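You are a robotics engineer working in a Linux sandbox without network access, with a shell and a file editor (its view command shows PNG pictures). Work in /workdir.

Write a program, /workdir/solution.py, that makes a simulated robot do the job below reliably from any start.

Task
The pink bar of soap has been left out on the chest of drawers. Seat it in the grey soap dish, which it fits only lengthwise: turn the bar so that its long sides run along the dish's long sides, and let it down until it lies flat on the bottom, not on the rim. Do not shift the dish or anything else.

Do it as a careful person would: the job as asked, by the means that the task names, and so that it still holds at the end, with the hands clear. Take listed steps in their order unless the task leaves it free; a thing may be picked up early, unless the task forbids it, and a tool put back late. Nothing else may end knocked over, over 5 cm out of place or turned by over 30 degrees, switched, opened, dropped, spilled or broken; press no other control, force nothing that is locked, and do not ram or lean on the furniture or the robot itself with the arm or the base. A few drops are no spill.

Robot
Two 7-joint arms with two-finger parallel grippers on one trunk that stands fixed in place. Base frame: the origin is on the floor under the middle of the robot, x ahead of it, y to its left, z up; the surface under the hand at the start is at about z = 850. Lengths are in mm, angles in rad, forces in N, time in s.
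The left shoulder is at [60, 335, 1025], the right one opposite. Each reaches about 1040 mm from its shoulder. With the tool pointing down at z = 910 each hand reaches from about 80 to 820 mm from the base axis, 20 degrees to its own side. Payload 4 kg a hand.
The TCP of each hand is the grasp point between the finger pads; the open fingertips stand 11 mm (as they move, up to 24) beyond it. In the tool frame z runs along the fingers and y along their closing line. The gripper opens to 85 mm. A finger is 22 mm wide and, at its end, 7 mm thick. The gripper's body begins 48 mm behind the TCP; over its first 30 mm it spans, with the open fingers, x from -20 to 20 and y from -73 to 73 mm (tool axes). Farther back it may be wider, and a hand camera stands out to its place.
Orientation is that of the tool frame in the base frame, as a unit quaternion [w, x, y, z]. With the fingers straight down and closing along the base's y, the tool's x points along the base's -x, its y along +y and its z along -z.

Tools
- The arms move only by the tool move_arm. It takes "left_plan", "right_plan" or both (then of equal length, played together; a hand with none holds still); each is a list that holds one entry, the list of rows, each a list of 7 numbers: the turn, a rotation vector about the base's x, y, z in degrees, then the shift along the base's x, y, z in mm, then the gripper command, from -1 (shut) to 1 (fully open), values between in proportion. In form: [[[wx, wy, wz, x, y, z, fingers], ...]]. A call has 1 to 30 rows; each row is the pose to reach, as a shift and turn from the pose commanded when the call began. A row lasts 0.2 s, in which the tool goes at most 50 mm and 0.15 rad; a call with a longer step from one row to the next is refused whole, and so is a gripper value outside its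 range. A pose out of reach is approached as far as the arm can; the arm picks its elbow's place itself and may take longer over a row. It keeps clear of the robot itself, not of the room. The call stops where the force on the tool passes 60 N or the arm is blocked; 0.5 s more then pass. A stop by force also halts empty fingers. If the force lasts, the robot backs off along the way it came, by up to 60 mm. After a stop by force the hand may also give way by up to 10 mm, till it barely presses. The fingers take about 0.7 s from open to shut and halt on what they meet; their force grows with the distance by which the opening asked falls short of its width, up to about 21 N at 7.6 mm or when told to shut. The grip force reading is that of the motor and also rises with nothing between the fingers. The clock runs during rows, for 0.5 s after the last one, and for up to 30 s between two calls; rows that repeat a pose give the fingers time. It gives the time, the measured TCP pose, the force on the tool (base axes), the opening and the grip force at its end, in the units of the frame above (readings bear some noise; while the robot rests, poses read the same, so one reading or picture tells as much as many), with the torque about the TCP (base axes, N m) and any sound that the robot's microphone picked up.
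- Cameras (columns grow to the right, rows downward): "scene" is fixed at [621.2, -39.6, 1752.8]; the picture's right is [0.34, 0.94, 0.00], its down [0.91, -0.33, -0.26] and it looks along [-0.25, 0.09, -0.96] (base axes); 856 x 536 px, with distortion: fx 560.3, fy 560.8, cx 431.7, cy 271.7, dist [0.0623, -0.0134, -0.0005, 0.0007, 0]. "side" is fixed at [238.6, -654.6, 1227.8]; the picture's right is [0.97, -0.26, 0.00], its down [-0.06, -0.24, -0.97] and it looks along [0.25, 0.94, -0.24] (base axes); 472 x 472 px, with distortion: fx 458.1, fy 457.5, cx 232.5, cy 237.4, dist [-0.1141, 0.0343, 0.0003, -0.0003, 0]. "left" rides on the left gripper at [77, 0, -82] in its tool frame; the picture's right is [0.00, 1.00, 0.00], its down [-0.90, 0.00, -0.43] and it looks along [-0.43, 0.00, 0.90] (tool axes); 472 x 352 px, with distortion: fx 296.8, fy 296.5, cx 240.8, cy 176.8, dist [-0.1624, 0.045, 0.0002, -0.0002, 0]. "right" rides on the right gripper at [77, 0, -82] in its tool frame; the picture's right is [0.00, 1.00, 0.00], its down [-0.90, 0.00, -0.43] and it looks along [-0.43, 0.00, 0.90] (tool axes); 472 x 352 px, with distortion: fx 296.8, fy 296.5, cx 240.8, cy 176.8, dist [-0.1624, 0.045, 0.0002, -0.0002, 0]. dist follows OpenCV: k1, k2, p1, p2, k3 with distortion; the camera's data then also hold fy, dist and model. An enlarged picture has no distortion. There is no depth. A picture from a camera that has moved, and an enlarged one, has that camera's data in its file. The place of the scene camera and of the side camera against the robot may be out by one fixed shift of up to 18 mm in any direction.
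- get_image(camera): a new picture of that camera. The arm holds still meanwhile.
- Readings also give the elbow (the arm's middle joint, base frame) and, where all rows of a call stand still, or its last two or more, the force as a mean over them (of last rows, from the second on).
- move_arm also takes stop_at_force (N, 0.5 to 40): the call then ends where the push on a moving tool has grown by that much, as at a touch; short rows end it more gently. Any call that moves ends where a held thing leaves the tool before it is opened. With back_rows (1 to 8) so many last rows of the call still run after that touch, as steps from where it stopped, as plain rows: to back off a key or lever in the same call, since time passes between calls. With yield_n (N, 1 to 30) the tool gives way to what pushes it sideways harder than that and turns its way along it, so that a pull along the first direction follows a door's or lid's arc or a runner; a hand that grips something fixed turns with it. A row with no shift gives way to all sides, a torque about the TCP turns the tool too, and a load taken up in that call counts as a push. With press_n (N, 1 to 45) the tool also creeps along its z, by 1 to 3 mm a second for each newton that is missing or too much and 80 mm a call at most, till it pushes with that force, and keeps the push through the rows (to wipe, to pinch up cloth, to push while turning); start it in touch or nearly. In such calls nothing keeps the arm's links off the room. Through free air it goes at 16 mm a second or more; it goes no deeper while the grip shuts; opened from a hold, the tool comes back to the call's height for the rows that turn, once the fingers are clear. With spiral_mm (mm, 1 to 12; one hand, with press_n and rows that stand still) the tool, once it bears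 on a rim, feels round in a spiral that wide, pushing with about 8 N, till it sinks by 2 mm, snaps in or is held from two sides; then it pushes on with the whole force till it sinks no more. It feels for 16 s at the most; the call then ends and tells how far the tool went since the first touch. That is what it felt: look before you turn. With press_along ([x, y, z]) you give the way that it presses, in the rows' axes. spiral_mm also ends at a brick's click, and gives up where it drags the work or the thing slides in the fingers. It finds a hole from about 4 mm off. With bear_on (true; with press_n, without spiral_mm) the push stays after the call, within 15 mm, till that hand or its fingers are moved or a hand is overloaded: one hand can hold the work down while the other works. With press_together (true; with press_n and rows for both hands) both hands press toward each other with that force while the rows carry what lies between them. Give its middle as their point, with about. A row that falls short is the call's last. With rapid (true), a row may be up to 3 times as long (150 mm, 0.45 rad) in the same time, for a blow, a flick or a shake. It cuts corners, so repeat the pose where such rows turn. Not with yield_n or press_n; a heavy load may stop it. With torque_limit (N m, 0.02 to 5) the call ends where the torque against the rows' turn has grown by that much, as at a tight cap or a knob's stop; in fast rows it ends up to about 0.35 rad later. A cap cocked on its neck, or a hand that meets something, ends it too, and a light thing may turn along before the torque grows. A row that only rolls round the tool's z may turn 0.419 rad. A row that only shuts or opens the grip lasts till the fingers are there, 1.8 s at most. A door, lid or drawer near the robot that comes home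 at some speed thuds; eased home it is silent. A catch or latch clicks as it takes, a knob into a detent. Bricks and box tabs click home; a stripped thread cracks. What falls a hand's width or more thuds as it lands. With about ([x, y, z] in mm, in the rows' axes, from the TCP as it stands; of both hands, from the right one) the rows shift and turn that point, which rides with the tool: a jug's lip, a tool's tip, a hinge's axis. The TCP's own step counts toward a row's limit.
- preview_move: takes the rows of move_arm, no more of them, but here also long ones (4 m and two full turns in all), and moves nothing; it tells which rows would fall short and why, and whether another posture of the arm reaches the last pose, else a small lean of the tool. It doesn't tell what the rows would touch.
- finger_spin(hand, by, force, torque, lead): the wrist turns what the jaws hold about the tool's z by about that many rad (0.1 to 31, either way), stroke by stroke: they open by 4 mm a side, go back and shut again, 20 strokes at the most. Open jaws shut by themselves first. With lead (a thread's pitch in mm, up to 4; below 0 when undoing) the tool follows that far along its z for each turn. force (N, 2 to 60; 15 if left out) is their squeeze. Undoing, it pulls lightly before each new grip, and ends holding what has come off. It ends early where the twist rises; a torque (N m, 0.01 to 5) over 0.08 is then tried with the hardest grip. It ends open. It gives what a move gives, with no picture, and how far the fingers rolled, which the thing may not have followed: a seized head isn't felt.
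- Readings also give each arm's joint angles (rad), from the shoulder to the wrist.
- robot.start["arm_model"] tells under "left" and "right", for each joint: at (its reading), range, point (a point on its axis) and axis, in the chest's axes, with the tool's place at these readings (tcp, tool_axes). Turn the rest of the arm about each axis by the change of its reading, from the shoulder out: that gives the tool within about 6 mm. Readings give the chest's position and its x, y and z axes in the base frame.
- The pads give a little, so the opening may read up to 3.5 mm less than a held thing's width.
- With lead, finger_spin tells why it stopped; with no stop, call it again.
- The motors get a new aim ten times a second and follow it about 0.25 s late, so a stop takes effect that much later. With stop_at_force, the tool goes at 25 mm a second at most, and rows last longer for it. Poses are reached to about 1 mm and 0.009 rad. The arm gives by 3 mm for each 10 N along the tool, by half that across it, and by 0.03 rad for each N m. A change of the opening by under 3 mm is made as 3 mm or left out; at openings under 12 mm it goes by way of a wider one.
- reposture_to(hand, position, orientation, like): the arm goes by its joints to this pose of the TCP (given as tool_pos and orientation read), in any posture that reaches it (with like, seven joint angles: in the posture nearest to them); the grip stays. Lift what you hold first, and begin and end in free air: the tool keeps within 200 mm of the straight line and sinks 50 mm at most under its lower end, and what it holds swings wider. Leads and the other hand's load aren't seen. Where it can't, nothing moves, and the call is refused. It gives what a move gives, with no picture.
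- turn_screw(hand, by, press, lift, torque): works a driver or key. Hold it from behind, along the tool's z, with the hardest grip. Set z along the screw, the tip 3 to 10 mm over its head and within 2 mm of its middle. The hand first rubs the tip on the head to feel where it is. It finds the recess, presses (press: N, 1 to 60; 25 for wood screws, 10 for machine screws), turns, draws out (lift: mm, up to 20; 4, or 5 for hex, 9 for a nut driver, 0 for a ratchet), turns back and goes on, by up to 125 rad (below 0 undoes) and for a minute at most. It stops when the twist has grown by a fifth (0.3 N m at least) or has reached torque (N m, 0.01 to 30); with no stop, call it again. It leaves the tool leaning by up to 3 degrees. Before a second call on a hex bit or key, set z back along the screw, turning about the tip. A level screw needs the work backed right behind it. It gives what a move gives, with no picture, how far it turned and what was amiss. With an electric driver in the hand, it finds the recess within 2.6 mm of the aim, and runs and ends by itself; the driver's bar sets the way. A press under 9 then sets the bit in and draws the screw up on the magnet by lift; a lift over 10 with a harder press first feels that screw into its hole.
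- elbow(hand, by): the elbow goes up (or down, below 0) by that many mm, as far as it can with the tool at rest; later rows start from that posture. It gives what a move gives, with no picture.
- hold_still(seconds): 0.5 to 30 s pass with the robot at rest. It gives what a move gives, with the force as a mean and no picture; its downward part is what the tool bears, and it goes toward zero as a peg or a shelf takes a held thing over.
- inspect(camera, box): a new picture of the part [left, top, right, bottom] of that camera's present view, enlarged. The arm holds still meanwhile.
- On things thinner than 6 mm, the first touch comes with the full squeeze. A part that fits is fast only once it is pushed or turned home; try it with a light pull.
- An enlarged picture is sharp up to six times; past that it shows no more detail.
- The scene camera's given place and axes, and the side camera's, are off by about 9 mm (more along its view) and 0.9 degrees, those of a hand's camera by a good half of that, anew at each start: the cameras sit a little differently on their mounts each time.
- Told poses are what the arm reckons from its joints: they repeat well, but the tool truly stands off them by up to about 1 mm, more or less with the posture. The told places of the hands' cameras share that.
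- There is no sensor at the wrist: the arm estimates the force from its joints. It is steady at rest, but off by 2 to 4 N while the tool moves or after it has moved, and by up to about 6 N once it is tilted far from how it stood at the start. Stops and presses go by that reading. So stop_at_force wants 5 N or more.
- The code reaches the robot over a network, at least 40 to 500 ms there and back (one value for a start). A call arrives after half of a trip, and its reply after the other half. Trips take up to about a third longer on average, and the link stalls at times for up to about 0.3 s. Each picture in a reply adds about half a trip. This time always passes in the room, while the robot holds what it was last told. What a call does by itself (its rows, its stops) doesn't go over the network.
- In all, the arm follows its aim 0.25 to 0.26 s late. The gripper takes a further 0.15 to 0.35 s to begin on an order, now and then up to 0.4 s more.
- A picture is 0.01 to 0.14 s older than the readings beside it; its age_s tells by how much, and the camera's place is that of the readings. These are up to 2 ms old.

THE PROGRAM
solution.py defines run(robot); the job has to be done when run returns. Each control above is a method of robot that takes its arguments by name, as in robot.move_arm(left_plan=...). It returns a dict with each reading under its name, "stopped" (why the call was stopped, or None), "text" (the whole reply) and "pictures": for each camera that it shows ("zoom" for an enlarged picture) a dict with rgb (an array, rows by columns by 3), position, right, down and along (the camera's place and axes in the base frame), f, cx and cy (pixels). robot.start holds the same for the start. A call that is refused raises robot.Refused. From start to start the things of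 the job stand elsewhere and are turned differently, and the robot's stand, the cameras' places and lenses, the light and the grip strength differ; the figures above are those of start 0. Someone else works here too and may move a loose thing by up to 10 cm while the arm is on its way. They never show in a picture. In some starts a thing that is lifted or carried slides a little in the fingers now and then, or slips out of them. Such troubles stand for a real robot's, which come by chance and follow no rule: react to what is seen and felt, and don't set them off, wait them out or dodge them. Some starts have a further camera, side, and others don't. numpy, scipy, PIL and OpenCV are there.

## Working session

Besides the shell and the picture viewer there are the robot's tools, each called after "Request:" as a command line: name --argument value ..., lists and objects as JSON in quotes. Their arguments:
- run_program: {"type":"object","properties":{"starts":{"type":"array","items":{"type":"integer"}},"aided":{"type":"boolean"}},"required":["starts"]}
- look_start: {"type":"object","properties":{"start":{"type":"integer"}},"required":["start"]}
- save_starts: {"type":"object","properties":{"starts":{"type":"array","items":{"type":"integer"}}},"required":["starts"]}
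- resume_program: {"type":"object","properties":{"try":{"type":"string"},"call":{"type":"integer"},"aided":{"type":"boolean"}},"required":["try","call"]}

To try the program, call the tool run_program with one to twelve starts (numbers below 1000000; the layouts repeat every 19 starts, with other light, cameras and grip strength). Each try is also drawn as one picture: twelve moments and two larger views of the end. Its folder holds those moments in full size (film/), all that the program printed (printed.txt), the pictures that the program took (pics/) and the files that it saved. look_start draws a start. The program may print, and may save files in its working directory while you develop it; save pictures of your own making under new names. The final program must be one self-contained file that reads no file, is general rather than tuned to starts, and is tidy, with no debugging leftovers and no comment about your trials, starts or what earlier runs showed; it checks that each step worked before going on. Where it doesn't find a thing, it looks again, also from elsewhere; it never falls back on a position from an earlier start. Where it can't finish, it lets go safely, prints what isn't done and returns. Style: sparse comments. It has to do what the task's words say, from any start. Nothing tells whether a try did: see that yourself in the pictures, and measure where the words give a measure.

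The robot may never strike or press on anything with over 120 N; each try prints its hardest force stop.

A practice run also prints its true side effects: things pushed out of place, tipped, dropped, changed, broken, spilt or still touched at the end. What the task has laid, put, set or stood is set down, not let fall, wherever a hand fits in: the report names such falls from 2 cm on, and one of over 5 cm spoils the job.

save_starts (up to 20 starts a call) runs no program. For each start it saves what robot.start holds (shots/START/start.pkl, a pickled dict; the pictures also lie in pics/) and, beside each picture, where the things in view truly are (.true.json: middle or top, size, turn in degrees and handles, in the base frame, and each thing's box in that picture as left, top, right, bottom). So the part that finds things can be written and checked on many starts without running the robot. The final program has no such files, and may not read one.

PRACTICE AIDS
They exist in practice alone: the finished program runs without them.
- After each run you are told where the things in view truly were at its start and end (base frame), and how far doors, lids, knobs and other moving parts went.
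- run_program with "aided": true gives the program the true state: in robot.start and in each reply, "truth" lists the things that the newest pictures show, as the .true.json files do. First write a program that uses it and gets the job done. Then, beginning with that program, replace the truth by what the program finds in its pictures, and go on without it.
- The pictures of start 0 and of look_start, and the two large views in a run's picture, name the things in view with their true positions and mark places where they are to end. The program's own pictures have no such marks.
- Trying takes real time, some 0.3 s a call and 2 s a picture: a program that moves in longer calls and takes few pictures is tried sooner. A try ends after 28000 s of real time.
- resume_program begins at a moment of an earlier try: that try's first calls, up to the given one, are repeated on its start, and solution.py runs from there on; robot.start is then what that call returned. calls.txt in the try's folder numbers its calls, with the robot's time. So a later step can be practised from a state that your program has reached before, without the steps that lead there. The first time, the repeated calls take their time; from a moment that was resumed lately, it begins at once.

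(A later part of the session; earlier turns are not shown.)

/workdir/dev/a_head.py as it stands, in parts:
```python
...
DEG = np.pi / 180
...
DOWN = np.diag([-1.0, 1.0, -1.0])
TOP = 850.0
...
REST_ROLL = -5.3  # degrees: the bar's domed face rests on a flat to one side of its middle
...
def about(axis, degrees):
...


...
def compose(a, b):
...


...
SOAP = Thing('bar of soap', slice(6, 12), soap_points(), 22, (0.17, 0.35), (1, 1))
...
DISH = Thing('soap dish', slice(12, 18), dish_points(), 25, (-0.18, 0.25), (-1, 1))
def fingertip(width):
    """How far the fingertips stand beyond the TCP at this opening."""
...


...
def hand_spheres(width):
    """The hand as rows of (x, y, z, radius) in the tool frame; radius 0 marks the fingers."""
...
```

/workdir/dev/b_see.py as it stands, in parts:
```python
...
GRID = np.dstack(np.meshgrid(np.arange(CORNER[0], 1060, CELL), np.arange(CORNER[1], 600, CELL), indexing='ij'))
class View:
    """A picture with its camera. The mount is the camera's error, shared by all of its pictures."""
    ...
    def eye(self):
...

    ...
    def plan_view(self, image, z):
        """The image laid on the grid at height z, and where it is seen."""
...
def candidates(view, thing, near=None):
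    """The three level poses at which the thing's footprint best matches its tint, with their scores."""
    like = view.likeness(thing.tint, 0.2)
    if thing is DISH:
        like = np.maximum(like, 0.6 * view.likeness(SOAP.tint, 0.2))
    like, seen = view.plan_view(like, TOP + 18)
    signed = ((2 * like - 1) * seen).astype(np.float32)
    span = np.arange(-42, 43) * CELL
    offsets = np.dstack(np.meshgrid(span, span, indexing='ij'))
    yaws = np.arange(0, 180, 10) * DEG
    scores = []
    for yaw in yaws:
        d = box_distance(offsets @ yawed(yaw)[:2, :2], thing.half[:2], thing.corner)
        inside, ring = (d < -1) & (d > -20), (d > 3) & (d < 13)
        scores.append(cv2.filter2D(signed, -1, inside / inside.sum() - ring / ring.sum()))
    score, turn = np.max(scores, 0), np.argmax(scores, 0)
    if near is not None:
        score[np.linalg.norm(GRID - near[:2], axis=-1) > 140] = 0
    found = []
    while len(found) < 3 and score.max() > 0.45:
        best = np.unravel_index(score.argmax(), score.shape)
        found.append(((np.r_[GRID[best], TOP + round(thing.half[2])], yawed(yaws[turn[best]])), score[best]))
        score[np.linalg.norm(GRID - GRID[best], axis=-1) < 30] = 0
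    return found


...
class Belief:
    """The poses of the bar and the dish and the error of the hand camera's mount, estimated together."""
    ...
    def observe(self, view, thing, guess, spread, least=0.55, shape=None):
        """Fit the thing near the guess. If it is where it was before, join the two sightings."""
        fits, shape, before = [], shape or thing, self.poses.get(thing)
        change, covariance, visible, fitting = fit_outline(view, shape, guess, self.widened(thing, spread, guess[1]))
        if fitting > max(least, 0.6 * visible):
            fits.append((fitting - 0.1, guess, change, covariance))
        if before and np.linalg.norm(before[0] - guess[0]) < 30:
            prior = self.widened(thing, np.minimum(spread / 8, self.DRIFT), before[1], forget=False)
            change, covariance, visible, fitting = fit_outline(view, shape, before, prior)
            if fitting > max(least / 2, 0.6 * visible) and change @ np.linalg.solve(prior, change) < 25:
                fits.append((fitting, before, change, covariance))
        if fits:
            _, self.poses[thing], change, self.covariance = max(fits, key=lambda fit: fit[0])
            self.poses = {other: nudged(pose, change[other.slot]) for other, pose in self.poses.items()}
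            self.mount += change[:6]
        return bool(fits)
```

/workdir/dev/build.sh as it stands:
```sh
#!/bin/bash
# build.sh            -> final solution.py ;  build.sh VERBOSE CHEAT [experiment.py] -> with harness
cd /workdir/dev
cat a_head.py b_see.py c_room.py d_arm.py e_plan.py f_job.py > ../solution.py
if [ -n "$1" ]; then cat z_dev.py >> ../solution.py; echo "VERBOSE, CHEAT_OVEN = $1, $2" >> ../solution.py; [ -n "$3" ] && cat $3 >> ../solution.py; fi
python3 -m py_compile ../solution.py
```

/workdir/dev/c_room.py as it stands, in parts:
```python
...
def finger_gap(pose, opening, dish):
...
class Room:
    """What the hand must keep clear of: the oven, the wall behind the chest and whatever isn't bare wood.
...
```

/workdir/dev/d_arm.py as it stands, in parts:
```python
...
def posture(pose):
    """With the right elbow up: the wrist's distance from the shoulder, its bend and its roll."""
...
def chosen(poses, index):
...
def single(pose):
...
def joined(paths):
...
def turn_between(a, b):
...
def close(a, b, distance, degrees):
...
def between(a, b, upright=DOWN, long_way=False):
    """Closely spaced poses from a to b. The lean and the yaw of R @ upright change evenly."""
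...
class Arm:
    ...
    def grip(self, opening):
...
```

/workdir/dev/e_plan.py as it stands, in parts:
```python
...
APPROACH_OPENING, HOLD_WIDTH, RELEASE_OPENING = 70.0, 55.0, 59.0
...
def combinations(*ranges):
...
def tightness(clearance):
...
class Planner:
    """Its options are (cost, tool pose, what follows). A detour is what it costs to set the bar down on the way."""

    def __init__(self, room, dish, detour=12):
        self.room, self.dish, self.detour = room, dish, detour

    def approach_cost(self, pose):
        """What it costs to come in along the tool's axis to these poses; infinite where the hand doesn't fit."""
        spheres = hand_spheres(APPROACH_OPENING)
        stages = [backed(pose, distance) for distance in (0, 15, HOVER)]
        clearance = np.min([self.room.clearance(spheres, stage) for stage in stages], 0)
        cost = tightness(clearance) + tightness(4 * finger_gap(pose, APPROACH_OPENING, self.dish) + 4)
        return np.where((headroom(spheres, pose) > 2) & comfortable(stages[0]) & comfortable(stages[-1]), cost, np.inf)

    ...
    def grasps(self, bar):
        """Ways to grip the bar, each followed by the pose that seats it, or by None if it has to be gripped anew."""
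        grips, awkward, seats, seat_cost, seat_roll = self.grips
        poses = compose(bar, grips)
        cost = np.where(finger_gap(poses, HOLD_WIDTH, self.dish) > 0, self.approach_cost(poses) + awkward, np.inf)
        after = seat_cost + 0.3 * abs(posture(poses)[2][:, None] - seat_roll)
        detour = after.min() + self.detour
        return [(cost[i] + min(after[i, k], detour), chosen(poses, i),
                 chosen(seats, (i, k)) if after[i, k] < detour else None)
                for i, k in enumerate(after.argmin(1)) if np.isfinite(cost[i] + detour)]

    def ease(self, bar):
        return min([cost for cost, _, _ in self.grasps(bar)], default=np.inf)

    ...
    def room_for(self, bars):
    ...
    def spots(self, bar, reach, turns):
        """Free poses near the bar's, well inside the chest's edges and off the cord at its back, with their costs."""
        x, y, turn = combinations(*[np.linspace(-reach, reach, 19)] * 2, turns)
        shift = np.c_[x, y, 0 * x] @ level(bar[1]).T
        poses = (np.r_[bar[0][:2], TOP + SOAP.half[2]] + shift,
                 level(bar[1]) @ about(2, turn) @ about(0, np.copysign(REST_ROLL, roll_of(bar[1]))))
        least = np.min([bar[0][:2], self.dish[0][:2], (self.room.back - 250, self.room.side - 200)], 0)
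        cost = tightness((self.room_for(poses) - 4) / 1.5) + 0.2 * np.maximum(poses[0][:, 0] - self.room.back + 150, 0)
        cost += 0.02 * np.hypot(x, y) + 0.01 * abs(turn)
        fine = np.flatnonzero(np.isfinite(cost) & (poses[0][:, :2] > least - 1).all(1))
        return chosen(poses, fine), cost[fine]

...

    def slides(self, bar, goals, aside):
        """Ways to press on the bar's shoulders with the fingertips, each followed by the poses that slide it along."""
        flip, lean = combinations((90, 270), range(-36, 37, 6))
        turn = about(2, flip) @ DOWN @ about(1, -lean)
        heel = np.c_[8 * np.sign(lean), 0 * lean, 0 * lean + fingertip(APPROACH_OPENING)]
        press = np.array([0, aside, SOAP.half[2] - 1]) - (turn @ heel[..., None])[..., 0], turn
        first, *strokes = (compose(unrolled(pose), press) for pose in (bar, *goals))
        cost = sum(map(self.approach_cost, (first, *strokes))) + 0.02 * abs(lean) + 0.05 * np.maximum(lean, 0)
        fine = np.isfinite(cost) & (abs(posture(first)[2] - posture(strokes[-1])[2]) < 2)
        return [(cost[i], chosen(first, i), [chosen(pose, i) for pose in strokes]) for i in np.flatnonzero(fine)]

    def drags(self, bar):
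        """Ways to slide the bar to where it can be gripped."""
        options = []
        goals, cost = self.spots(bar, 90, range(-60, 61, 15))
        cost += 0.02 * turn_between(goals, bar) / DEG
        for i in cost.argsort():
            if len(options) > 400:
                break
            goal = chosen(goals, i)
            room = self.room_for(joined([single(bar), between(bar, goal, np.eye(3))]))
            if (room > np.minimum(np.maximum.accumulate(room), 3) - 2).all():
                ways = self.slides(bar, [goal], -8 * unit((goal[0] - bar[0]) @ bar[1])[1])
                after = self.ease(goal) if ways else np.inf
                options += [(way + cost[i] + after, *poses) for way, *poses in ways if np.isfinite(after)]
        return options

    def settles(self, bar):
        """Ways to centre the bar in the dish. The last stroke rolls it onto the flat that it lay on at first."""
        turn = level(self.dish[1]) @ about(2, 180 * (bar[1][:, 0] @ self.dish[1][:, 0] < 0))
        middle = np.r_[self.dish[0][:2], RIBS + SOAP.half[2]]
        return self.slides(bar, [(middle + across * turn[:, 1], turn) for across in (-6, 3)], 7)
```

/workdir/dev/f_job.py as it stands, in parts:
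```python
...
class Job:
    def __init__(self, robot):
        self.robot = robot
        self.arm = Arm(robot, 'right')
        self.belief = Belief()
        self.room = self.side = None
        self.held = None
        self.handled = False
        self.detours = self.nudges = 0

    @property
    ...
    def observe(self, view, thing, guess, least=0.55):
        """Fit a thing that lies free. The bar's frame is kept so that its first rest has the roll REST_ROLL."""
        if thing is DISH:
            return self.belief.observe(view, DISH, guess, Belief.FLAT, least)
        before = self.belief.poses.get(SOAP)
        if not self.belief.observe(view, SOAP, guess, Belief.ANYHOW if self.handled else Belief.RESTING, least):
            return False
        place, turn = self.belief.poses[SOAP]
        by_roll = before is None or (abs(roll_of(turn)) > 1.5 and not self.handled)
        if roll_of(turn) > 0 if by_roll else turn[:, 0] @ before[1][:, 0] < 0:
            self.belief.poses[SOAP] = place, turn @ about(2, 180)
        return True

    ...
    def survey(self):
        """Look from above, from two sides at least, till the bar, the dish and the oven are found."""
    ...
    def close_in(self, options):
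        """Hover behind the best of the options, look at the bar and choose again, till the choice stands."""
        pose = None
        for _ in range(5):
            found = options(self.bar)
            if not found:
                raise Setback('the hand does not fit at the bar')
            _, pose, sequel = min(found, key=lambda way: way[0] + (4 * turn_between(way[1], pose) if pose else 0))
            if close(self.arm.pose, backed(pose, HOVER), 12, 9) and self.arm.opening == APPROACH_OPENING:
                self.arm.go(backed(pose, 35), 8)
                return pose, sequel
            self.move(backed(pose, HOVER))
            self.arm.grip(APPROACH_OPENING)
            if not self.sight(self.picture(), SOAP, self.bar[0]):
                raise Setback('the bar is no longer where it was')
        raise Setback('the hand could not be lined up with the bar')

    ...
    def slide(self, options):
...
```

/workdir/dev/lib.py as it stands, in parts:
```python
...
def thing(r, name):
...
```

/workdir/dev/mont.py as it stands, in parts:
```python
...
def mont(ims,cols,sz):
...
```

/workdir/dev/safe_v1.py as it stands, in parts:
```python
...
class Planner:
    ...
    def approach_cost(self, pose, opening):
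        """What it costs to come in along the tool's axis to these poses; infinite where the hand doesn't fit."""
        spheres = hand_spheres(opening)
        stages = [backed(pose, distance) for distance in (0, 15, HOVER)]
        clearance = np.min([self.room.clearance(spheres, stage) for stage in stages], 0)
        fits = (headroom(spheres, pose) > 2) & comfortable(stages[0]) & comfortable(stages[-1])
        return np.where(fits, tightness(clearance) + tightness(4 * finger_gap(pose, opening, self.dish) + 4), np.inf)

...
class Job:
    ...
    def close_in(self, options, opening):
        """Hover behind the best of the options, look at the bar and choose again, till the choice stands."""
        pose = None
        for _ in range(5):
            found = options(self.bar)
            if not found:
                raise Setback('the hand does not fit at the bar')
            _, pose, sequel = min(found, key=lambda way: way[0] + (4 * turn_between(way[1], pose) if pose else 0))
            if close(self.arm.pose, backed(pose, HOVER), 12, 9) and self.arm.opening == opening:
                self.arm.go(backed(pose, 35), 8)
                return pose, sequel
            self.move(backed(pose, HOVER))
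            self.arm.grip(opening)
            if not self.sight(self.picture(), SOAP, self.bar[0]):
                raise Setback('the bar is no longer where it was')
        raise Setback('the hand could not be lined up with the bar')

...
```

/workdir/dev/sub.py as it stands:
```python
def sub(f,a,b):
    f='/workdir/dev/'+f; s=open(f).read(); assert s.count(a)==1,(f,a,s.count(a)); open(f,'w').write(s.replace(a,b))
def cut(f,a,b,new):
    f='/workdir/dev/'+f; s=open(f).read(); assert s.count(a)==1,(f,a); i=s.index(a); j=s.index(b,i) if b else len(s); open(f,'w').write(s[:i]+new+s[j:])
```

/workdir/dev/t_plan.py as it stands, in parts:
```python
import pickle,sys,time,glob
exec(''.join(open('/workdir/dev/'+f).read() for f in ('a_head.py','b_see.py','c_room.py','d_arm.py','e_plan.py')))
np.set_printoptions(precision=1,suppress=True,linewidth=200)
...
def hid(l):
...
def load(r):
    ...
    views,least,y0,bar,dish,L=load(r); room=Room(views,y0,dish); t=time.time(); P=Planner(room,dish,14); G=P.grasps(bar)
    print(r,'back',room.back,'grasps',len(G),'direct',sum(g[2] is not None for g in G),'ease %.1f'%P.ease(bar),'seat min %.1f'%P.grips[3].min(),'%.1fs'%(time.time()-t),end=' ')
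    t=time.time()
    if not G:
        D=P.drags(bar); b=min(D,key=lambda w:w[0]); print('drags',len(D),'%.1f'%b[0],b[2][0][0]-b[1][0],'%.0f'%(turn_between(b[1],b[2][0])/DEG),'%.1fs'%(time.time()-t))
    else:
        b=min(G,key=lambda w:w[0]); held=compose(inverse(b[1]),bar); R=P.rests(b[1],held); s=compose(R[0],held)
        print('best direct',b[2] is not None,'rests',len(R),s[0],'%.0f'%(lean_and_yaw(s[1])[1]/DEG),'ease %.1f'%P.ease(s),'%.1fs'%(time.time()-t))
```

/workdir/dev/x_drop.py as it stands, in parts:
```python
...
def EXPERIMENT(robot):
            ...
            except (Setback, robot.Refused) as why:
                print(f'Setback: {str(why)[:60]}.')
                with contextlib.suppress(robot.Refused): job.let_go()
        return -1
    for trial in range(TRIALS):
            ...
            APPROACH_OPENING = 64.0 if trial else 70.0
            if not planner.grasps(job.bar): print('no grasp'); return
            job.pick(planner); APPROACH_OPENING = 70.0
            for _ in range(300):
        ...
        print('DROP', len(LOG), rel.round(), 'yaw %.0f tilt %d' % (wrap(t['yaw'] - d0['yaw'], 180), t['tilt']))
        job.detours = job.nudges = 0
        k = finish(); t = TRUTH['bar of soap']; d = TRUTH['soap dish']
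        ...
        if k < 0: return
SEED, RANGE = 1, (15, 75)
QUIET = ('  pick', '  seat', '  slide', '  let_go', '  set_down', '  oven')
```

View /workdir/dev/m.png

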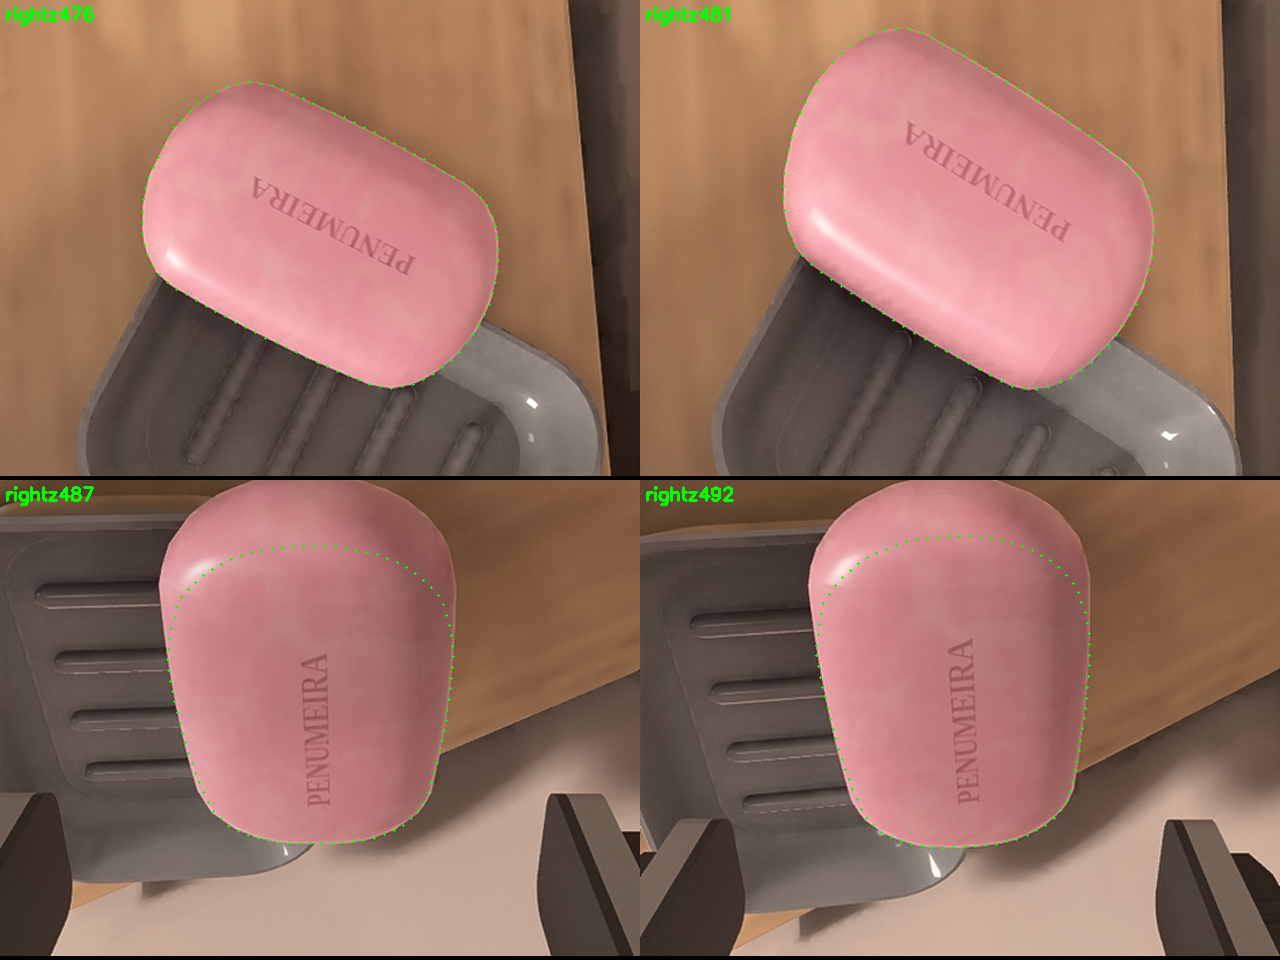

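```bash
cd /workdir/dev; python3 - <<'E'
from sub import *
sub('b_see.py', "    like, seen = view.plan_view(like, TOP + 18)\n", "    z = TOP + round(thing.half[2]) if near is None or thing is DISH else near[2]\n    like, seen = view.plan_view(like, z + 18 - thing.half[2])\n")
sub('b_see.py', "np.r_[GRID[best], TOP + round(thing.half[2])]", "np.r_[GRID[best], z]")
sub('b_see.py', "guess[0]) < 30:", "guess[0]) < 60:")
sub('f_job.py', '''        pose = None
        for _ in range(5):
''', '''        pose, tried = None, list(self.tried)

        def price(way):
            cost = way[0] + sum(4 * close(way[1], old, 15, 12) for old in tried)
            return cost + (4 * turn_between(way[1], pose) if pose else 0)

        for _ in range(5):
''')
sub('f_job.py', "min(found, key=lambda way: way[0] + (4 * turn_between(way[1], pose) if pose else 0))\n", "min(found, key=price)\n            self.tried.append(pose)\n")
sub('f_job.py', "        self.handled = False\n", "        self.handled = False\n        self.tried = []\n")
sub('x_drop.py', "SEED, RANGE = 1, (15, 75)", "SEED, RANGE = 2, (40, 85)")
sub('x_drop.py', "job.detours = job.nudges = 0", "job.detours = job.nudges = 0; job.tried = []")
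E
grep -n "near\b" f_job.py b_see.py; cd ..; dev/build.sh 2 0 x_drop.py; python3 dev/t_plan.py runs/015_start29
```

```text
f_job.py:8:    """The tool pose that aims the hand camera at the target from the eye, or from as near to it as the arm gets."""
f_job.py:63:    def sight(self, view, thing, near=None):
f_job.py:65:        for guess, score in candidates(view, thing, near):
f_job.py:167:                near = np.array([gap[max(i - 10, 0):i + 20].min() for i in range(len(gap))])
f_job.py:168:                self.arm.follow(path, np.clip(4 + 0.7 * near, 4, 16 if loaded else 30))
b_see.py:75:def candidates(view, thing, near=None):
b_see.py:80:    z = TOP + round(thing.half[2]) if near is None or thing is DISH else near[2]
b_see.py:92:    if near is not None:
b_see.py:93:        score[np.linalg.norm(GRID - near[:2], axis=-1) > 140] = 0
b_see.py:115:    """Along each normal: the sharpest step near to where the thing's tint ends, and whether there is one."""
b_see.py:185:        """Fit the thing near the guess. If it is where it was before, join the two sightings."""
runs/015_start29 back 778.0 grasps 52 direct 52 ease 4.2 seat min 0.6 1.8s best direct True rests 152 [423.1 155.9 865. ] 130 ease 2.8 1.6s
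```

```bash
cd /workdir/dev; python3 - <<'E'
from sub import *
sub('f_job.py', "        if not self.belief.observe(view, SOAP, guess, Belief.ANYHOW if self.handled else Belief.RESTING, least):\n", "        spreads = [Belief.ANYHOW] if self.handled else [Belief.RESTING, Belief.ANYHOW]\n        if not any(self.belief.observe(view, SOAP, guess, spread, least) for spread in spreads):\n")
E
cd ..; dev/build.sh 2 0 x_drop.py; python3 dev/t_plan.py runs/015_start29
```

```text
runs/015_start29 back 778.0 grasps 52 direct 52 ease 4.2 seat min 0.6 1.6s best direct True rests 152 [423.1 155.9 865. ] 130 ease 2.8 1.6s
```

Request:
run_program --starts '[60,61,64,66]' --aided true

```text
start 60: the program ran to its end; ended at 357 s after 315 calls; force stops 0; side effects: none; picture: runs/028_start60/film.png
truly, at the start (base frame, mm): bar of soap middle [605.0, 115.0, 865.0], turned -74.0 degrees; soap dish middle [753.0, -148.0, 862.0], turned 149.0 degrees; mini oven temperature dial middle [383.0, 208.0, 1042.0], turned to -0.0 degrees (shut 0.0, open 270.0); mini oven timer dial middle [383.0, 208.0, 944.0], turned to 0.0 degrees (shut 0.0, open 270.0); polymer clay bear middle [421.0, -85.0, 857.0], turned -100.0 degrees; small baking tin middle [420.0, -50.0, 857.0], turned 90.0 degrees; dial middle [620.0, -180.0, 898.0], turned to 0.0 degrees (shut 0.0, open 355.0); polymer clay heart middle [419.0, -15.0, 857.0], turned -100.0 degrees; kitchen timer middle [620.0, -180.0, 867.0], turned -90.0 degrees; mini oven door middle [397.0, 429.0, 993.0], turned to -0.0 degrees (shut 0.0, open 88.0); mini oven plug middle [838.0, 0.0, 1050.0], turned -90.0 degrees; top chest drawer middle [510.0, 200.0, 721.0], slid to 0.0 (shut 0.0, open 393.0); mini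 oven cord middle [793.0, 72.0, 890.0]
truly, at the end (base frame, mm): bar of soap middle [754.0, -63.0, 865.0], turned 175.0 degrees; soap dish middle [753.0, -148.0, 862.0], turned 149.0 degrees; mini oven door middle [397.0, 429.0, 993.0], turned to -0.0 degrees (shut 0.0, open 88.0); mini oven temperature dial middle [383.0, 208.0, 1042.0], turned to -0.0 degrees (shut 0.0, open 270.0); dial middle [620.0, -180.0, 898.0], turned to 0.0 degrees (shut 0.0, open 355.0); kitchen timer middle [620.0, -180.0, 867.0], turned -90.0 degrees; mini oven timer dial middle [383.0, 208.0, 944.0], turned to 0.0 degrees (shut 0.0, open 270.0); plug middle [779.0, -500.0, 873.0], turned -90.0 degrees; mini oven plug middle [838.0, 0.0, 1050.0], turned -90.0 degrees
truly, parts that move: mini oven temperature dial turns from 0 (shut) to 270 (open) degrees: -0 at the start, -0 to -0 on the way, -0 at the end; mini oven timer dial turns from 0 (shut) to 270 (open) degrees: 0 at the start, 0 to 0 on the way, 0 at the end; dial turns from 0 (shut) to 355 (open) degrees: 0 at the start, 0 to 0 on the way, 0 at the end; mini oven door turns from 0 (shut) to 88 (open) degrees: -0 at the start, -0 to -0 on the way, -0 at the end; top chest drawer slides from 0 (shut) to 393 (open) mm: 0 at the start, 0 to 0 on the way, 0 at the end; second chest drawer slides from 0 (shut) to 393 (open) mm: 0 at the start, 0 to 0 on the way, 0 at the end
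DROP 13 [ 95. -41.   3.] yaw -89 tilt 0
END 3 [-0. -1. 12.] t 0 dish moved [0. 0.] 0.0
DROP 82 [ 43. -73.   3.] yaw 26 tilt 0
Setback: the hand does not fit at the bar.
Setback: the hand does not fit at the bar.
Setback: the hand does not fit at the bar.
Setback: the hand does not fit at the bar.
Setback: the hand does not fit at the bar.
Setback: the hand does not fit at the bar.
Setback: the hand does not fit at the bar.
Setback: the hand does not fit at the bar.
END -1 [ 43. -73.   3.] t 0 dish moved [0. 0.] 0.0
cpu 98

start 61: the program ran to its end; ended at 206 s after 162 calls; force stops 0; side effects: none; picture: runs/028_start61/film.png
truly, at the start (base frame, mm): bar of soap middle [449.0, 93.0, 865.0], turned -20.0 degrees; soap dish middle [586.0, -57.0, 862.0], turned -31.0 degrees; mini oven temperature dial middle [383.0, 208.0, 1042.0], turned to -0.0 degrees (shut 0.0, open 270.0); mini oven timer dial middle [383.0, 208.0, 944.0], turned to 0.0 degrees (shut 0.0, open 270.0); mini oven door middle [397.0, 429.0, 993.0], turned to -0.0 degrees (shut 0.0, open 88.0); polymer clay bear middle [392.0, -85.0, 857.0], turned -100.0 degrees; dial middle [591.0, -180.0, 898.0], turned to 0.0 degrees (shut 0.0, open 355.0); small baking tin middle [391.0, -50.0, 857.0], turned 90.0 degrees; polymer clay heart middle [390.0, -15.0, 857.0], turned -100.0 degrees; kitchen timer middle [591.0, -180.0, 867.0], turned -90.0 degrees; mini oven plug middle [838.0, 0.0, 1050.0], turned -90.0 degrees; top chest drawer middle [510.0, 200.0, 721.0], slid to 0.0 (shut 0.0, open 393.0)
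truly, at the end (base frame, mm): bar of soap middle [536.0, -121.0, 865.0], turned -51.0 degrees; soap dish middle [586.0, -57.0, 862.0], turned -31.0 degrees; dial middle [591.0, -180.0, 898.0], turned to 0.0 degrees (shut 0.0, open 355.0); mini oven door middle [397.0, 429.0, 993.0], turned to -0.0 degrees (shut 0.0, open 88.0); mini oven temperature dial middle [383.0, 208.0, 1042.0], turned to -0.0 degrees (shut 0.0, open 270.0); kitchen timer middle [591.0, -180.0, 867.0], turned -90.0 degrees; polymer clay bear middle [392.0, -85.0, 857.0], turned -100.0 degrees; mini oven timer dial middle [383.0, 208.0, 944.0], turned to 0.0 degrees (shut 0.0, open 270.0); small baking tin middle [391.0, -50.0, 857.0], turned 90.0 degrees; mini oven plug middle [838.0, 0.0, 1050.0], turned -90.0 degrees; polymer clay heart middle [390.0, -15.0, 857.0], turned -100.0 degrees
truly, parts that move: mini oven temperature dial turns from 0 (shut) to 270 (open) degrees: -0 at the start, -0 to -0 on the way, -0 at the end; mini oven timer dial turns from 0 (shut) to 270 (open) degrees: 0 at the start, 0 to 0 on the way, 0 at the end; mini oven door turns from 0 (shut) to 88 (open) degrees: -0 at the start, -0 to -0 on the way, -0 at the end; dial turns from 0 (shut) to 355 (open) degrees: 0 at the start, 0 to 0 on the way, 0 at the end; top chest drawer slides from 0 (shut) to 393 (open) mm: 0 at the start, 0 to 0 on the way, 0 at the end; second chest drawer slides from 0 (shut) to 393 (open) mm: 0 at the start, 0 to 0 on the way, 0 at the end
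DROP 13 [-10. -81.   3.] yaw -20 tilt 0
Setback: the hand does not fit at the bar.
Setback: the hand does not fit at the bar.
Setback: the hand does not fit at the bar.
Setback: the hand does not fit at the bar.
Setback: the hand does not fit at the bar.
Setback: the hand does not fit at the bar.
Setback: the hand does not fit at the bar.
Setback: the hand does not fit at the bar.
END -1 [-10. -81.   3.] t 0 dish moved [0. 0.] 0.0
cpu 41

start 64: the program ran to its end; ended at 19 s after 18 calls; force stops 0; side effects: none; picture: runs/028_start64/film.png
truly, at the start (base frame, mm): bar of soap middle [561.0, 178.0, 865.0], turned -20.0 degrees; soap dish middle [555.0, 44.0, 862.0], turned 106.0 degrees; mini oven temperature dial middle [383.0, 259.0, 1042.0], turned to -0.0 degrees (shut 0.0, open 270.0); mini oven timer dial middle [383.0, 259.0, 944.0], turned to 0.0 degrees (shut 0.0, open 270.0); dial middle [589.0, -130.0, 898.0], turned to 0.0 degrees (shut 0.0, open 355.0); polymer clay bear middle [390.0, -35.0, 857.0], turned -100.0 degrees; kitchen timer middle [589.0, -130.0, 867.0], turned -90.0 degrees; small baking tin middle [389.0, 0.0, 857.0], turned 90.0 degrees; mini oven door middle [397.0, 479.0, 993.0], turned to -0.0 degrees (shut 0.0, open 88.0); polymer clay heart middle [388.0, 35.0, 857.0], turned -100.0 degrees
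truly, at the end (base frame, mm): bar of soap middle [561.0, 178.0, 865.0], turned -20.0 degrees; soap dish middle [555.0, 44.0, 862.0], turned 106.0 degrees; mini oven temperature dial middle [383.0, 259.0, 1042.0], turned to -0.0 degrees (shut 0.0, open 270.0); dial middle [589.0, -130.0, 898.0], turned to 0.0 degrees (shut 0.0, open 355.0); mini oven door middle [397.0, 479.0, 993.0], turned to -0.0 degrees (shut 0.0, open 88.0); kitchen timer middle [589.0, -130.0, 867.0], turned -90.0 degrees; polymer clay bear middle [390.0, -35.0, 857.0], turned -100.0 degrees; mini oven timer dial middle [383.0, 259.0, 944.0], turned to 0.0 degrees (shut 0.0, open 270.0); small baking tin middle [389.0, 0.0, 857.0], turned 90.0 degrees; polymer clay heart middle [388.0, 35.0, 857.0], turned -100.0 degrees
truly, parts that move: mini oven temperature dial turns from 0 (shut) to 270 (open) degrees: -0 at the start, -0 to -0 on the way, -0 at the end; mini oven timer dial turns from 0 (shut) to 270 (open) degrees: 0 at the start, 0 to 0 on the way, 0 at the end; dial turns from 0 (shut) to 355 (open) degrees: 0 at the start, 0 to 0 on the way, 0 at the end; mini oven door turns from 0 (shut) to 88 (open) degrees: -0 at the start, -0 to -0 on the way, -0 at the end
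no grasp
cpu 4

start 66: the program ran to its end; ended at 954 s after 600 calls; force stops 0; side effects: none; picture: runs/028_start66/film.png
truly, at the start (base frame, mm): bar of soap middle [667.0, 71.0, 865.0], turned -17.0 degrees; soap dish middle [652.0, -50.0, 862.0], turned 90.0 degrees; mini oven temperature dial middle [383.0, 208.0, 1042.0], turned to -0.0 degrees (shut 0.0, open 270.0); mini oven timer dial middle [383.0, 208.0, 944.0], turned to 0.0 degrees (shut 0.0, open 270.0); polymer clay bear middle [523.0, -85.0, 857.0], turned -100.0 degrees; small baking tin middle [522.0, -50.0, 857.0], turned 90.0 degrees; polymer clay heart middle [521.0, -15.0, 857.0], turned -100.0 degrees; dial middle [722.0, -180.0, 898.0], turned to 0.0 degrees (shut 0.0, open 355.0); mini oven door middle [397.0, 429.0, 993.0], turned to -0.0 degrees (shut 0.0, open 88.0); kitchen timer middle [722.0, -180.0, 867.0], turned -90.0 degrees; mini oven plug middle [838.0, 0.0, 1050.0], turned -90.0 degrees
truly, at the end (base frame, mm): bar of soap middle [652.0, -51.0, 874.0], turned 90.0 degrees; soap dish middle [652.0, -50.0, 862.0], turned 91.0 degrees; mini oven door middle [397.0, 429.0, 993.0], turned to -0.0 degrees (shut 0.0, open 88.0); dial middle [722.0, -180.0, 898.0], turned to 0.0 degrees (shut 0.0, open 355.0); mini oven temperature dial middle [383.0, 208.0, 1042.0], turned to -0.0 degrees (shut 0.0, open 270.0); kitchen timer middle [722.0, -180.0, 867.0], turned -90.0 degrees; mini oven plug middle [838.0, 0.0, 1050.0], turned -90.0 degrees; polymer clay bear middle [501.0, -85.0, 857.0], turned -88.0 degrees; small baking tin middle [515.0, -51.0, 857.0], turned 91.0 degrees; mini oven timer dial middle [383.0, 208.0, 944.0], turned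 to 0.0 degrees (shut 0.0, open 270.0); polymer clay heart middle [506.0, -14.0, 857.0], turned -105.0 degrees; mini oven cord middle [793.0, 72.0, 890.0]
truly, parts that move: mini oven temperature dial turns from 0 (shut) to 270 (open) degrees: -0 at the start, -0 to -0 on the way, -0 at the end; mini oven timer dial turns from 0 (shut) to 270 (open) degrees: 0 at the start, 0 to 0 on the way, 0 at the end; dial turns from 0 (shut) to 355 (open) degrees: 0 at the start, 0 to 0 on the way, 0 at the end; mini oven door turns from 0 (shut) to 88 (open) degrees: -0 at the start, -0 to -0 on the way, -0 at the end; top chest drawer slides from 0 (shut) to 393 (open) mm: 0 at the start, 0 to 0 on the way, 0 at the end; second chest drawer slides from 0 (shut) to 393 (open) mm: 0 at the start, 0 to 0 on the way, 0 at the end
DROP 13 [-50.  85.  13.] yaw 47 tilt 16
END 1 [-0.  4. 12.] t 0 dish moved [0. 0.] 0.0
DROP 53 [-35.  98.   7.] yaw -3 tilt 9
END 1 [ 1.  1. 12.] t 0 dish moved [0. 0.] 0.0
DROP 93 [47.  4. 23.] yaw 12 tilt 27
END 1 [ 1.  2. 12.] t 0 dish moved [0. 0.] 0.0
DROP 133 [-43.  91.  11.] yaw 39 tilt 15
END 1 [ 0.  0. 12.] t 0 dish moved [0. 0.] 0.0
DROP 173 [-2. 97.  7.] yaw 1 tilt 11
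END 1 [-1. -5. 12.] t 0 dish moved [-1.  0.] 0.0
DROP 213 [85. 44. 10.] yaw -28 tilt 15
END 1 [ 0.  0. 12.] t 0 dish moved [1. 0.] 1.0
DROP 253 [-36.  97.  12.] yaw 48 tilt 10
END 1 [-1.  0. 12.] t 0 dish moved [0. 0.] 0.0
cpu 101
```

```bash
cd /workdir; cat > dev/t_drag.py <<'E'
import sys; sys.path.insert(0,'/workdir/dev')
from t_plan import *
from mont import mont
def last(r):
    L=pickle.load(open(r+'/log.pkl','rb')); y0=[l for l in L if 'oven' in l][-1]['oven'][1]
    k=[i for i,l in enumerate(L) if l['tag'].startswith('scene')][-1]
    mount=L[-1]['mount']
    views=[View(l['pic'],mount,hid(l)) for l in L[k:] if l['tag'].startswith('right') and not l['tag'].startswith('rightz')]
    P={n:p for l in L[k:] for n,ok,p,m in l.get('fits',[]) if ok}
    return views,y0,P['bar of soap'],P['soap dish']
def draw(views,room,polys=()):
    acc=np.zeros(GRID.shape[:2]+(3,)); n=np.zeros(GRID.shape[:2])
    for v in views:
        im,seen=v.plan_view(np.exp(v.logs)-12,TOP+8); acc+=im*seen[...,None]; n+=seen
    im=np.ascontiguousarray((acc/np.maximum(n,1)[...,None])[...,::-1].astype(np.uint8))
    for k,c in enumerate([(0,255,0),(255,255,0),(0,0,255)]):
        m=room.distances[...,k]<=0; im[m^(cv2.erode(m.astype(np.uint8),np.ones((3,3)))>0)]=c
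    im[int(min(room.back-150,848)/2)]=(255,0,0)
    return im[60:380,100:420]
if __name__=='__main__':
  ims=[]
  for r in sys.argv[1:]:
    views,y0,bar,dish=last(r); room=Room(views,y0,dish); P=Planner(room,dish,14); ims.append(draw(views,room))
    goals,cost=P.spots(bar,90,range(-60,61,15)); a=b=c=0
    for i in cost.argsort():
        g=chosen(goals,i); rm=P.room_for(joined([single(bar),between(bar,g,np.eye(3))]))
        if (rm>np.minimum(np.maximum.accumulate(rm),3)-2).all():
            a+=1; w=P.slides(bar,[g],0); b+=bool(w); c+=bool(w) and np.isfinite(P.ease(g))
    print(r,bar[0],'back',room.back,'room',P.room_for(single(bar)),'spots',len(cost),'paths',a,'slides',b,'ease',c,'press in place',len(P.slides(bar,[bar],0)))
  cv2.imwrite('dev/m.png',mont([cv2.resize(i,None,fx=2,fy=2) for i in ims],len(ims),(640,640)))
E
python3 dev/t_drag.py runs/028_start60 runs/028_start61
```

```text
runs/028_start60 [754.  -61.5 865.1] back 832.0 room [-1.6] spots 1035 paths 946 slides 0 ease 0 press in place 0
runs/028_start61 [ 534.4 -121.4  864.4] back 828.0 room [0.2] spots 0 paths 0 slides 0 ease 0 press in place 0
```

View /workdir/dev/m.png

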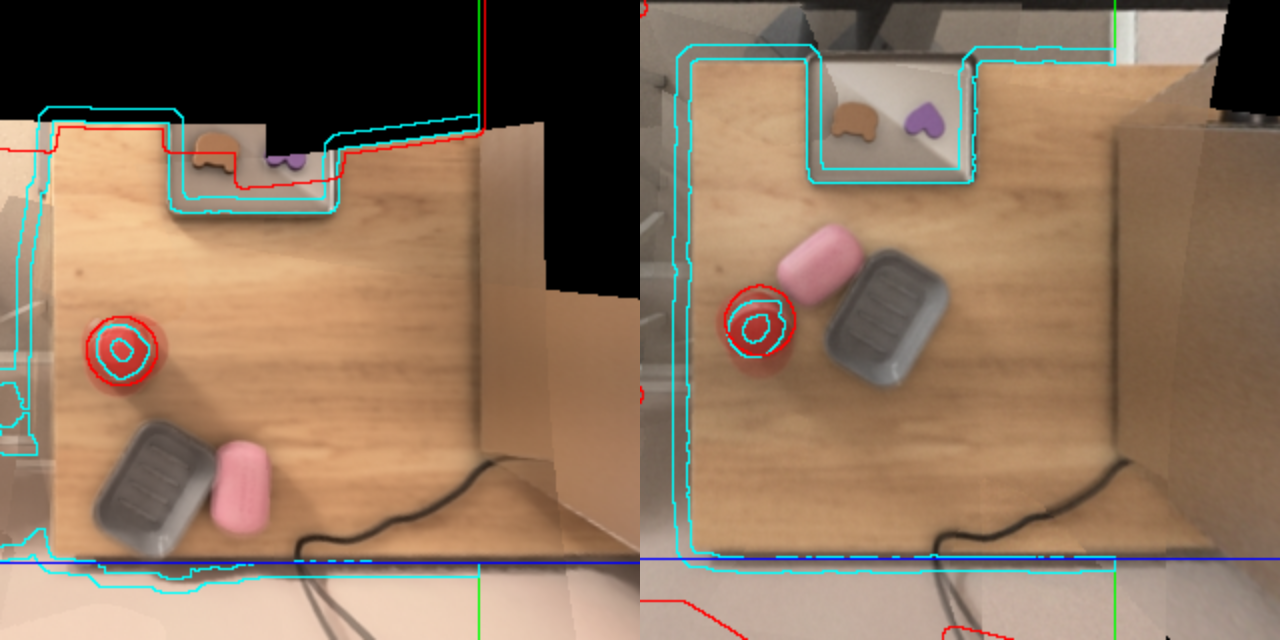

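```bash
cd /workdir/dev; python3 - <<'E'
from sub import *
sub('e_plan.py', '''    """Its options are (cost, tool pose, what follows). A detour is what it costs to set the bar down on the way."""''',
 '''    """Its options are (cost, tool pose, opening, what follows). A detour is what it costs to grip the bar twice."""''')
sub('e_plan.py', "    def approach_cost(self, pose):", "    def approach_cost(self, pose, opening=APPROACH_OPENING):")
sub('e_plan.py', "        spheres = hand_spheres(APPROACH_OPENING)\n", "        spheres = hand_spheres(opening)\n")
sub('e_plan.py', "finger_gap(pose, APPROACH_OPENING, self.dish) + 4)", "finger_gap(pose, opening, self.dish) + 4)")
sub('e_plan.py', "chosen(poses, i),\n                 chosen(seats", "chosen(poses, i), APPROACH_OPENING,\n                 chosen(seats")
sub('e_plan.py', "min([cost for cost, _, _ in self.grasps(bar)]", "min([way[0] for way in self.grasps(bar)]")
cut('e_plan.py', "        least = np.min([bar[0][:2]", "        return chosen(poses, fine)", '''        inward = (poses[0][:, :2] - (self.room.back - 380, self.room.side - 330)).min(1)
        cost = tightness((self.room_for(poses) - 4) / 1.5) + 0.2 * np.maximum(poses[0][:, 0] - self.room.back + 150, 0)
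        cost += 0.02 * np.hypot(x, y) + 0.01 * abs(turn) + 0.04 * np.maximum(130 - inward, 0)
        fine = np.flatnonzero(np.isfinite(cost) & (inward > 0))
''')
cut('e_plan.py', "    def slides(self", "    def drags(self", '''    def presses(self, bars, yaw, opening, middle):
        """Ways to press on the bar with both fingertips at its first pose, each followed by those for the others."""
        flip, lean = combinations((yaw, yaw + 180), range(-36, 37, 6))
        turn = about(2, flip) @ DOWN @ about(1, -lean)
        heel = np.c_[8 * np.sign(lean), 0 * lean, 0 * lean + fingertip(opening)]
        first, *strokes = (compose(bar, (middle - (turn @ heel[..., None])[..., 0], turn)) for bar in bars)
        cost = sum(self.approach_cost(pose, opening) for pose in (first, *strokes))
        cost += 0.02 * abs(lean) + 0.05 * np.maximum(lean, 0) + 0.4 * (APPROACH_OPENING - opening)
        fine = np.flatnonzero(np.isfinite(cost) & (abs(posture(first)[2] - posture(strokes[-1])[2]) < 2))
        return [(cost[i], chosen(first, i), opening, [chosen(pose, i) for pose in strokes]) for i in fine]

    def slides(self, bars, aside):
        """Ways to slide the bar by its shoulders: those at its ends or, where the hand doesn't fit, at its sides."""
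        return (self.presses(map(unrolled, bars), 90, APPROACH_OPENING, (0, aside, SOAP.half[2] - 1))
                or self.presses(bars, 0, 44, (0, 0, SOAP.half[2] - 3)))

''')
sub('e_plan.py', "self.slides(bar, [goal], ", "self.slides([bar, goal], ")
sub('e_plan.py', "*poses) for way, *poses in ways", "*rest) for way, *rest in ways")
sub('e_plan.py', "        return self.slides(bar, [(middle + across * turn[:, 1], turn) for across in (-6, 3)], 7)", "        goals = [(middle + across * turn[:, 1], turn @ about(0, REST_ROLL)) for across in (-6, 3)]\n        return self.slides([bar, *goals], 7)")
sub('f_job.py', "_, pose, sequel = min(", "_, pose, opening, sequel = min(")
sub('f_job.py', "self.arm.opening == APPROACH_OPENING:", "self.arm.opening == opening:")
sub('f_job.py', "            self.arm.grip(APPROACH_OPENING)\n            if not self.sight", "            self.arm.grip(opening)\n            if not self.sight")
sub('t_plan.py', "g[2] is not None", "g[3] is not None")
sub('t_plan.py', "b[2][0][0]-b[1][0],'%.0f'%(turn_between(b[1],b[2][0])/DEG)", "b[2],b[3][0][0]-b[1][0],'%.0f'%(turn_between(b[1],b[3][0])/DEG)")
sub('t_plan.py', "b[2] is not None", "b[3] is not None")
s=open('t_drag.py').read(); i=s.index("    goals,cost=P.spots"); j=s.index("  cv2.imwrite")
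open('t_drag.py','w').write(s[:i]+"    t=time.time(); D=P.drags(bar); print(r,len(D),time.time()-t)\n    if D: b=min(D,key=lambda w:w[0]); print(b[0],b[2],b[3][0][0]-b[1][0],turn_between(b[1],b[3][0])/DEG,b[1][1][:,2])\n"+s[j:])
E
cd ..; python3 dev/t_drag.py runs/028_start60 runs/028_start61; python3 dev/t_plan.py runs/015_start29 runs/012_start0 runs/012_start7 runs/013_start8
```

```text
runs/028_start60 403 3.1711859703063965
17.188346967750803 44 [-76.9  45.3  -0.2] 1.3740238809947738 [ 0.6  0.  -0.8]
runs/028_start61 402 1.9996109008789062
18.17296841709185 44 [-28.8 -11.1   0.6] 15.035527268870178 [-0.1 -0.  -1. ]
runs/015_start29 back 778.0 grasps 52 direct 52 ease 4.2 seat min 0.6 1.6s best direct True rests 158 [525.9 149.2 865. ] 130 ease 2.4 1.5s
runs/012_start0 back 828.0 grasps 0 direct 0 ease inf seat min 0.6 1.6s drags 167 15.5 70.0 [92.2 -4.1 -0.1] 45 1.7s
runs/012_start7 back 826.0 grasps 0 direct 0 ease inf seat min 0.0 1.7s drags 403 6.6 70.0 [ 77.7 -50.4   0.2] 15 4.0s
runs/013_start8 back 832.0 grasps 0 direct 0 ease inf seat min 0.6 1.7s drags 401 7.0 70.0 [ 39.4 -32.8   0.3] 3 5.8s
```

```bash
cd /workdir/dev; python3 - <<'E'
from sub import *
cut('e_plan.py', "        inward = (poses", "        return chosen(poses, fine)", '''        inner, outer = (np.minimum(bar[0][:2], (self.room.back - depth, self.room.side - width))
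                        for depth, width in ((250, 200), (380, 330)))
        cost = tightness((self.room_for(poses) - 4) / 1.5) + 0.2 * np.maximum(poses[0][:, 0] - self.room.back + 150, 0)
        cost += 0.02 * np.hypot(x, y) + 0.01 * abs(turn) + 0.08 * np.maximum(inner - poses[0][:, :2], 0).sum(1)
        fine = np.flatnonzero(np.isfinite(cost) & (poses[0][:, :2] > outer - 1).all(1))
''')
sub('x_drop.py', "            if not planner.grasps(job.bar): print('no grasp'); return\n", "            if not trial and not planner.grasps(job.bar): job.slide(planner.drags); job.survey()\n            if not planner.grasps(job.bar): print('no grasp'); return\n")
E
cd ..; python3 dev/t_drag.py runs/028_start60 runs/028_start61; python3 dev/t_plan.py runs/015_start29 runs/012_start0 runs/012_start7 runs/013_start8;  dev/build.sh 2 0 x_drop.py
```

```text
runs/028_start60 403 3.4514529705047607
17.057604970533504 44 [-78.4  25.4  -0.2] 1.3740238809947738 [ 0.6  0.  -0.8]
runs/028_start61 401 2.007347583770752
16.41251188866116 44 [-21.4  -4.2   0.6] 1.053431581067127 [-0.1 -0.  -1. ]
runs/015_start29 back 778.0 grasps 52 direct 52 ease 4.2 seat min 0.6 1.6s best direct True rests 158 [423.1 155.9 865. ] 130 ease 2.8 1.4s
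runs/012_start0 back 828.0 grasps 0 direct 0 ease inf seat min 0.6 1.6s drags 280 10.5 70.0 [  7.7 -11.2  -0.1] 45 2.5s
runs/012_start7 back 826.0 grasps 0 direct 0 ease inf seat min 0.0 1.6s drags 401 6.6 70.0 [ 77.7 -50.4   0.2] 15 3.8s
runs/013_start8 back 832.0 grasps 0 direct 0 ease inf seat min 0.6 1.6s drags 401 6.7 70.0 [ -1.9 -33.    0.3] 3 5.7s
```

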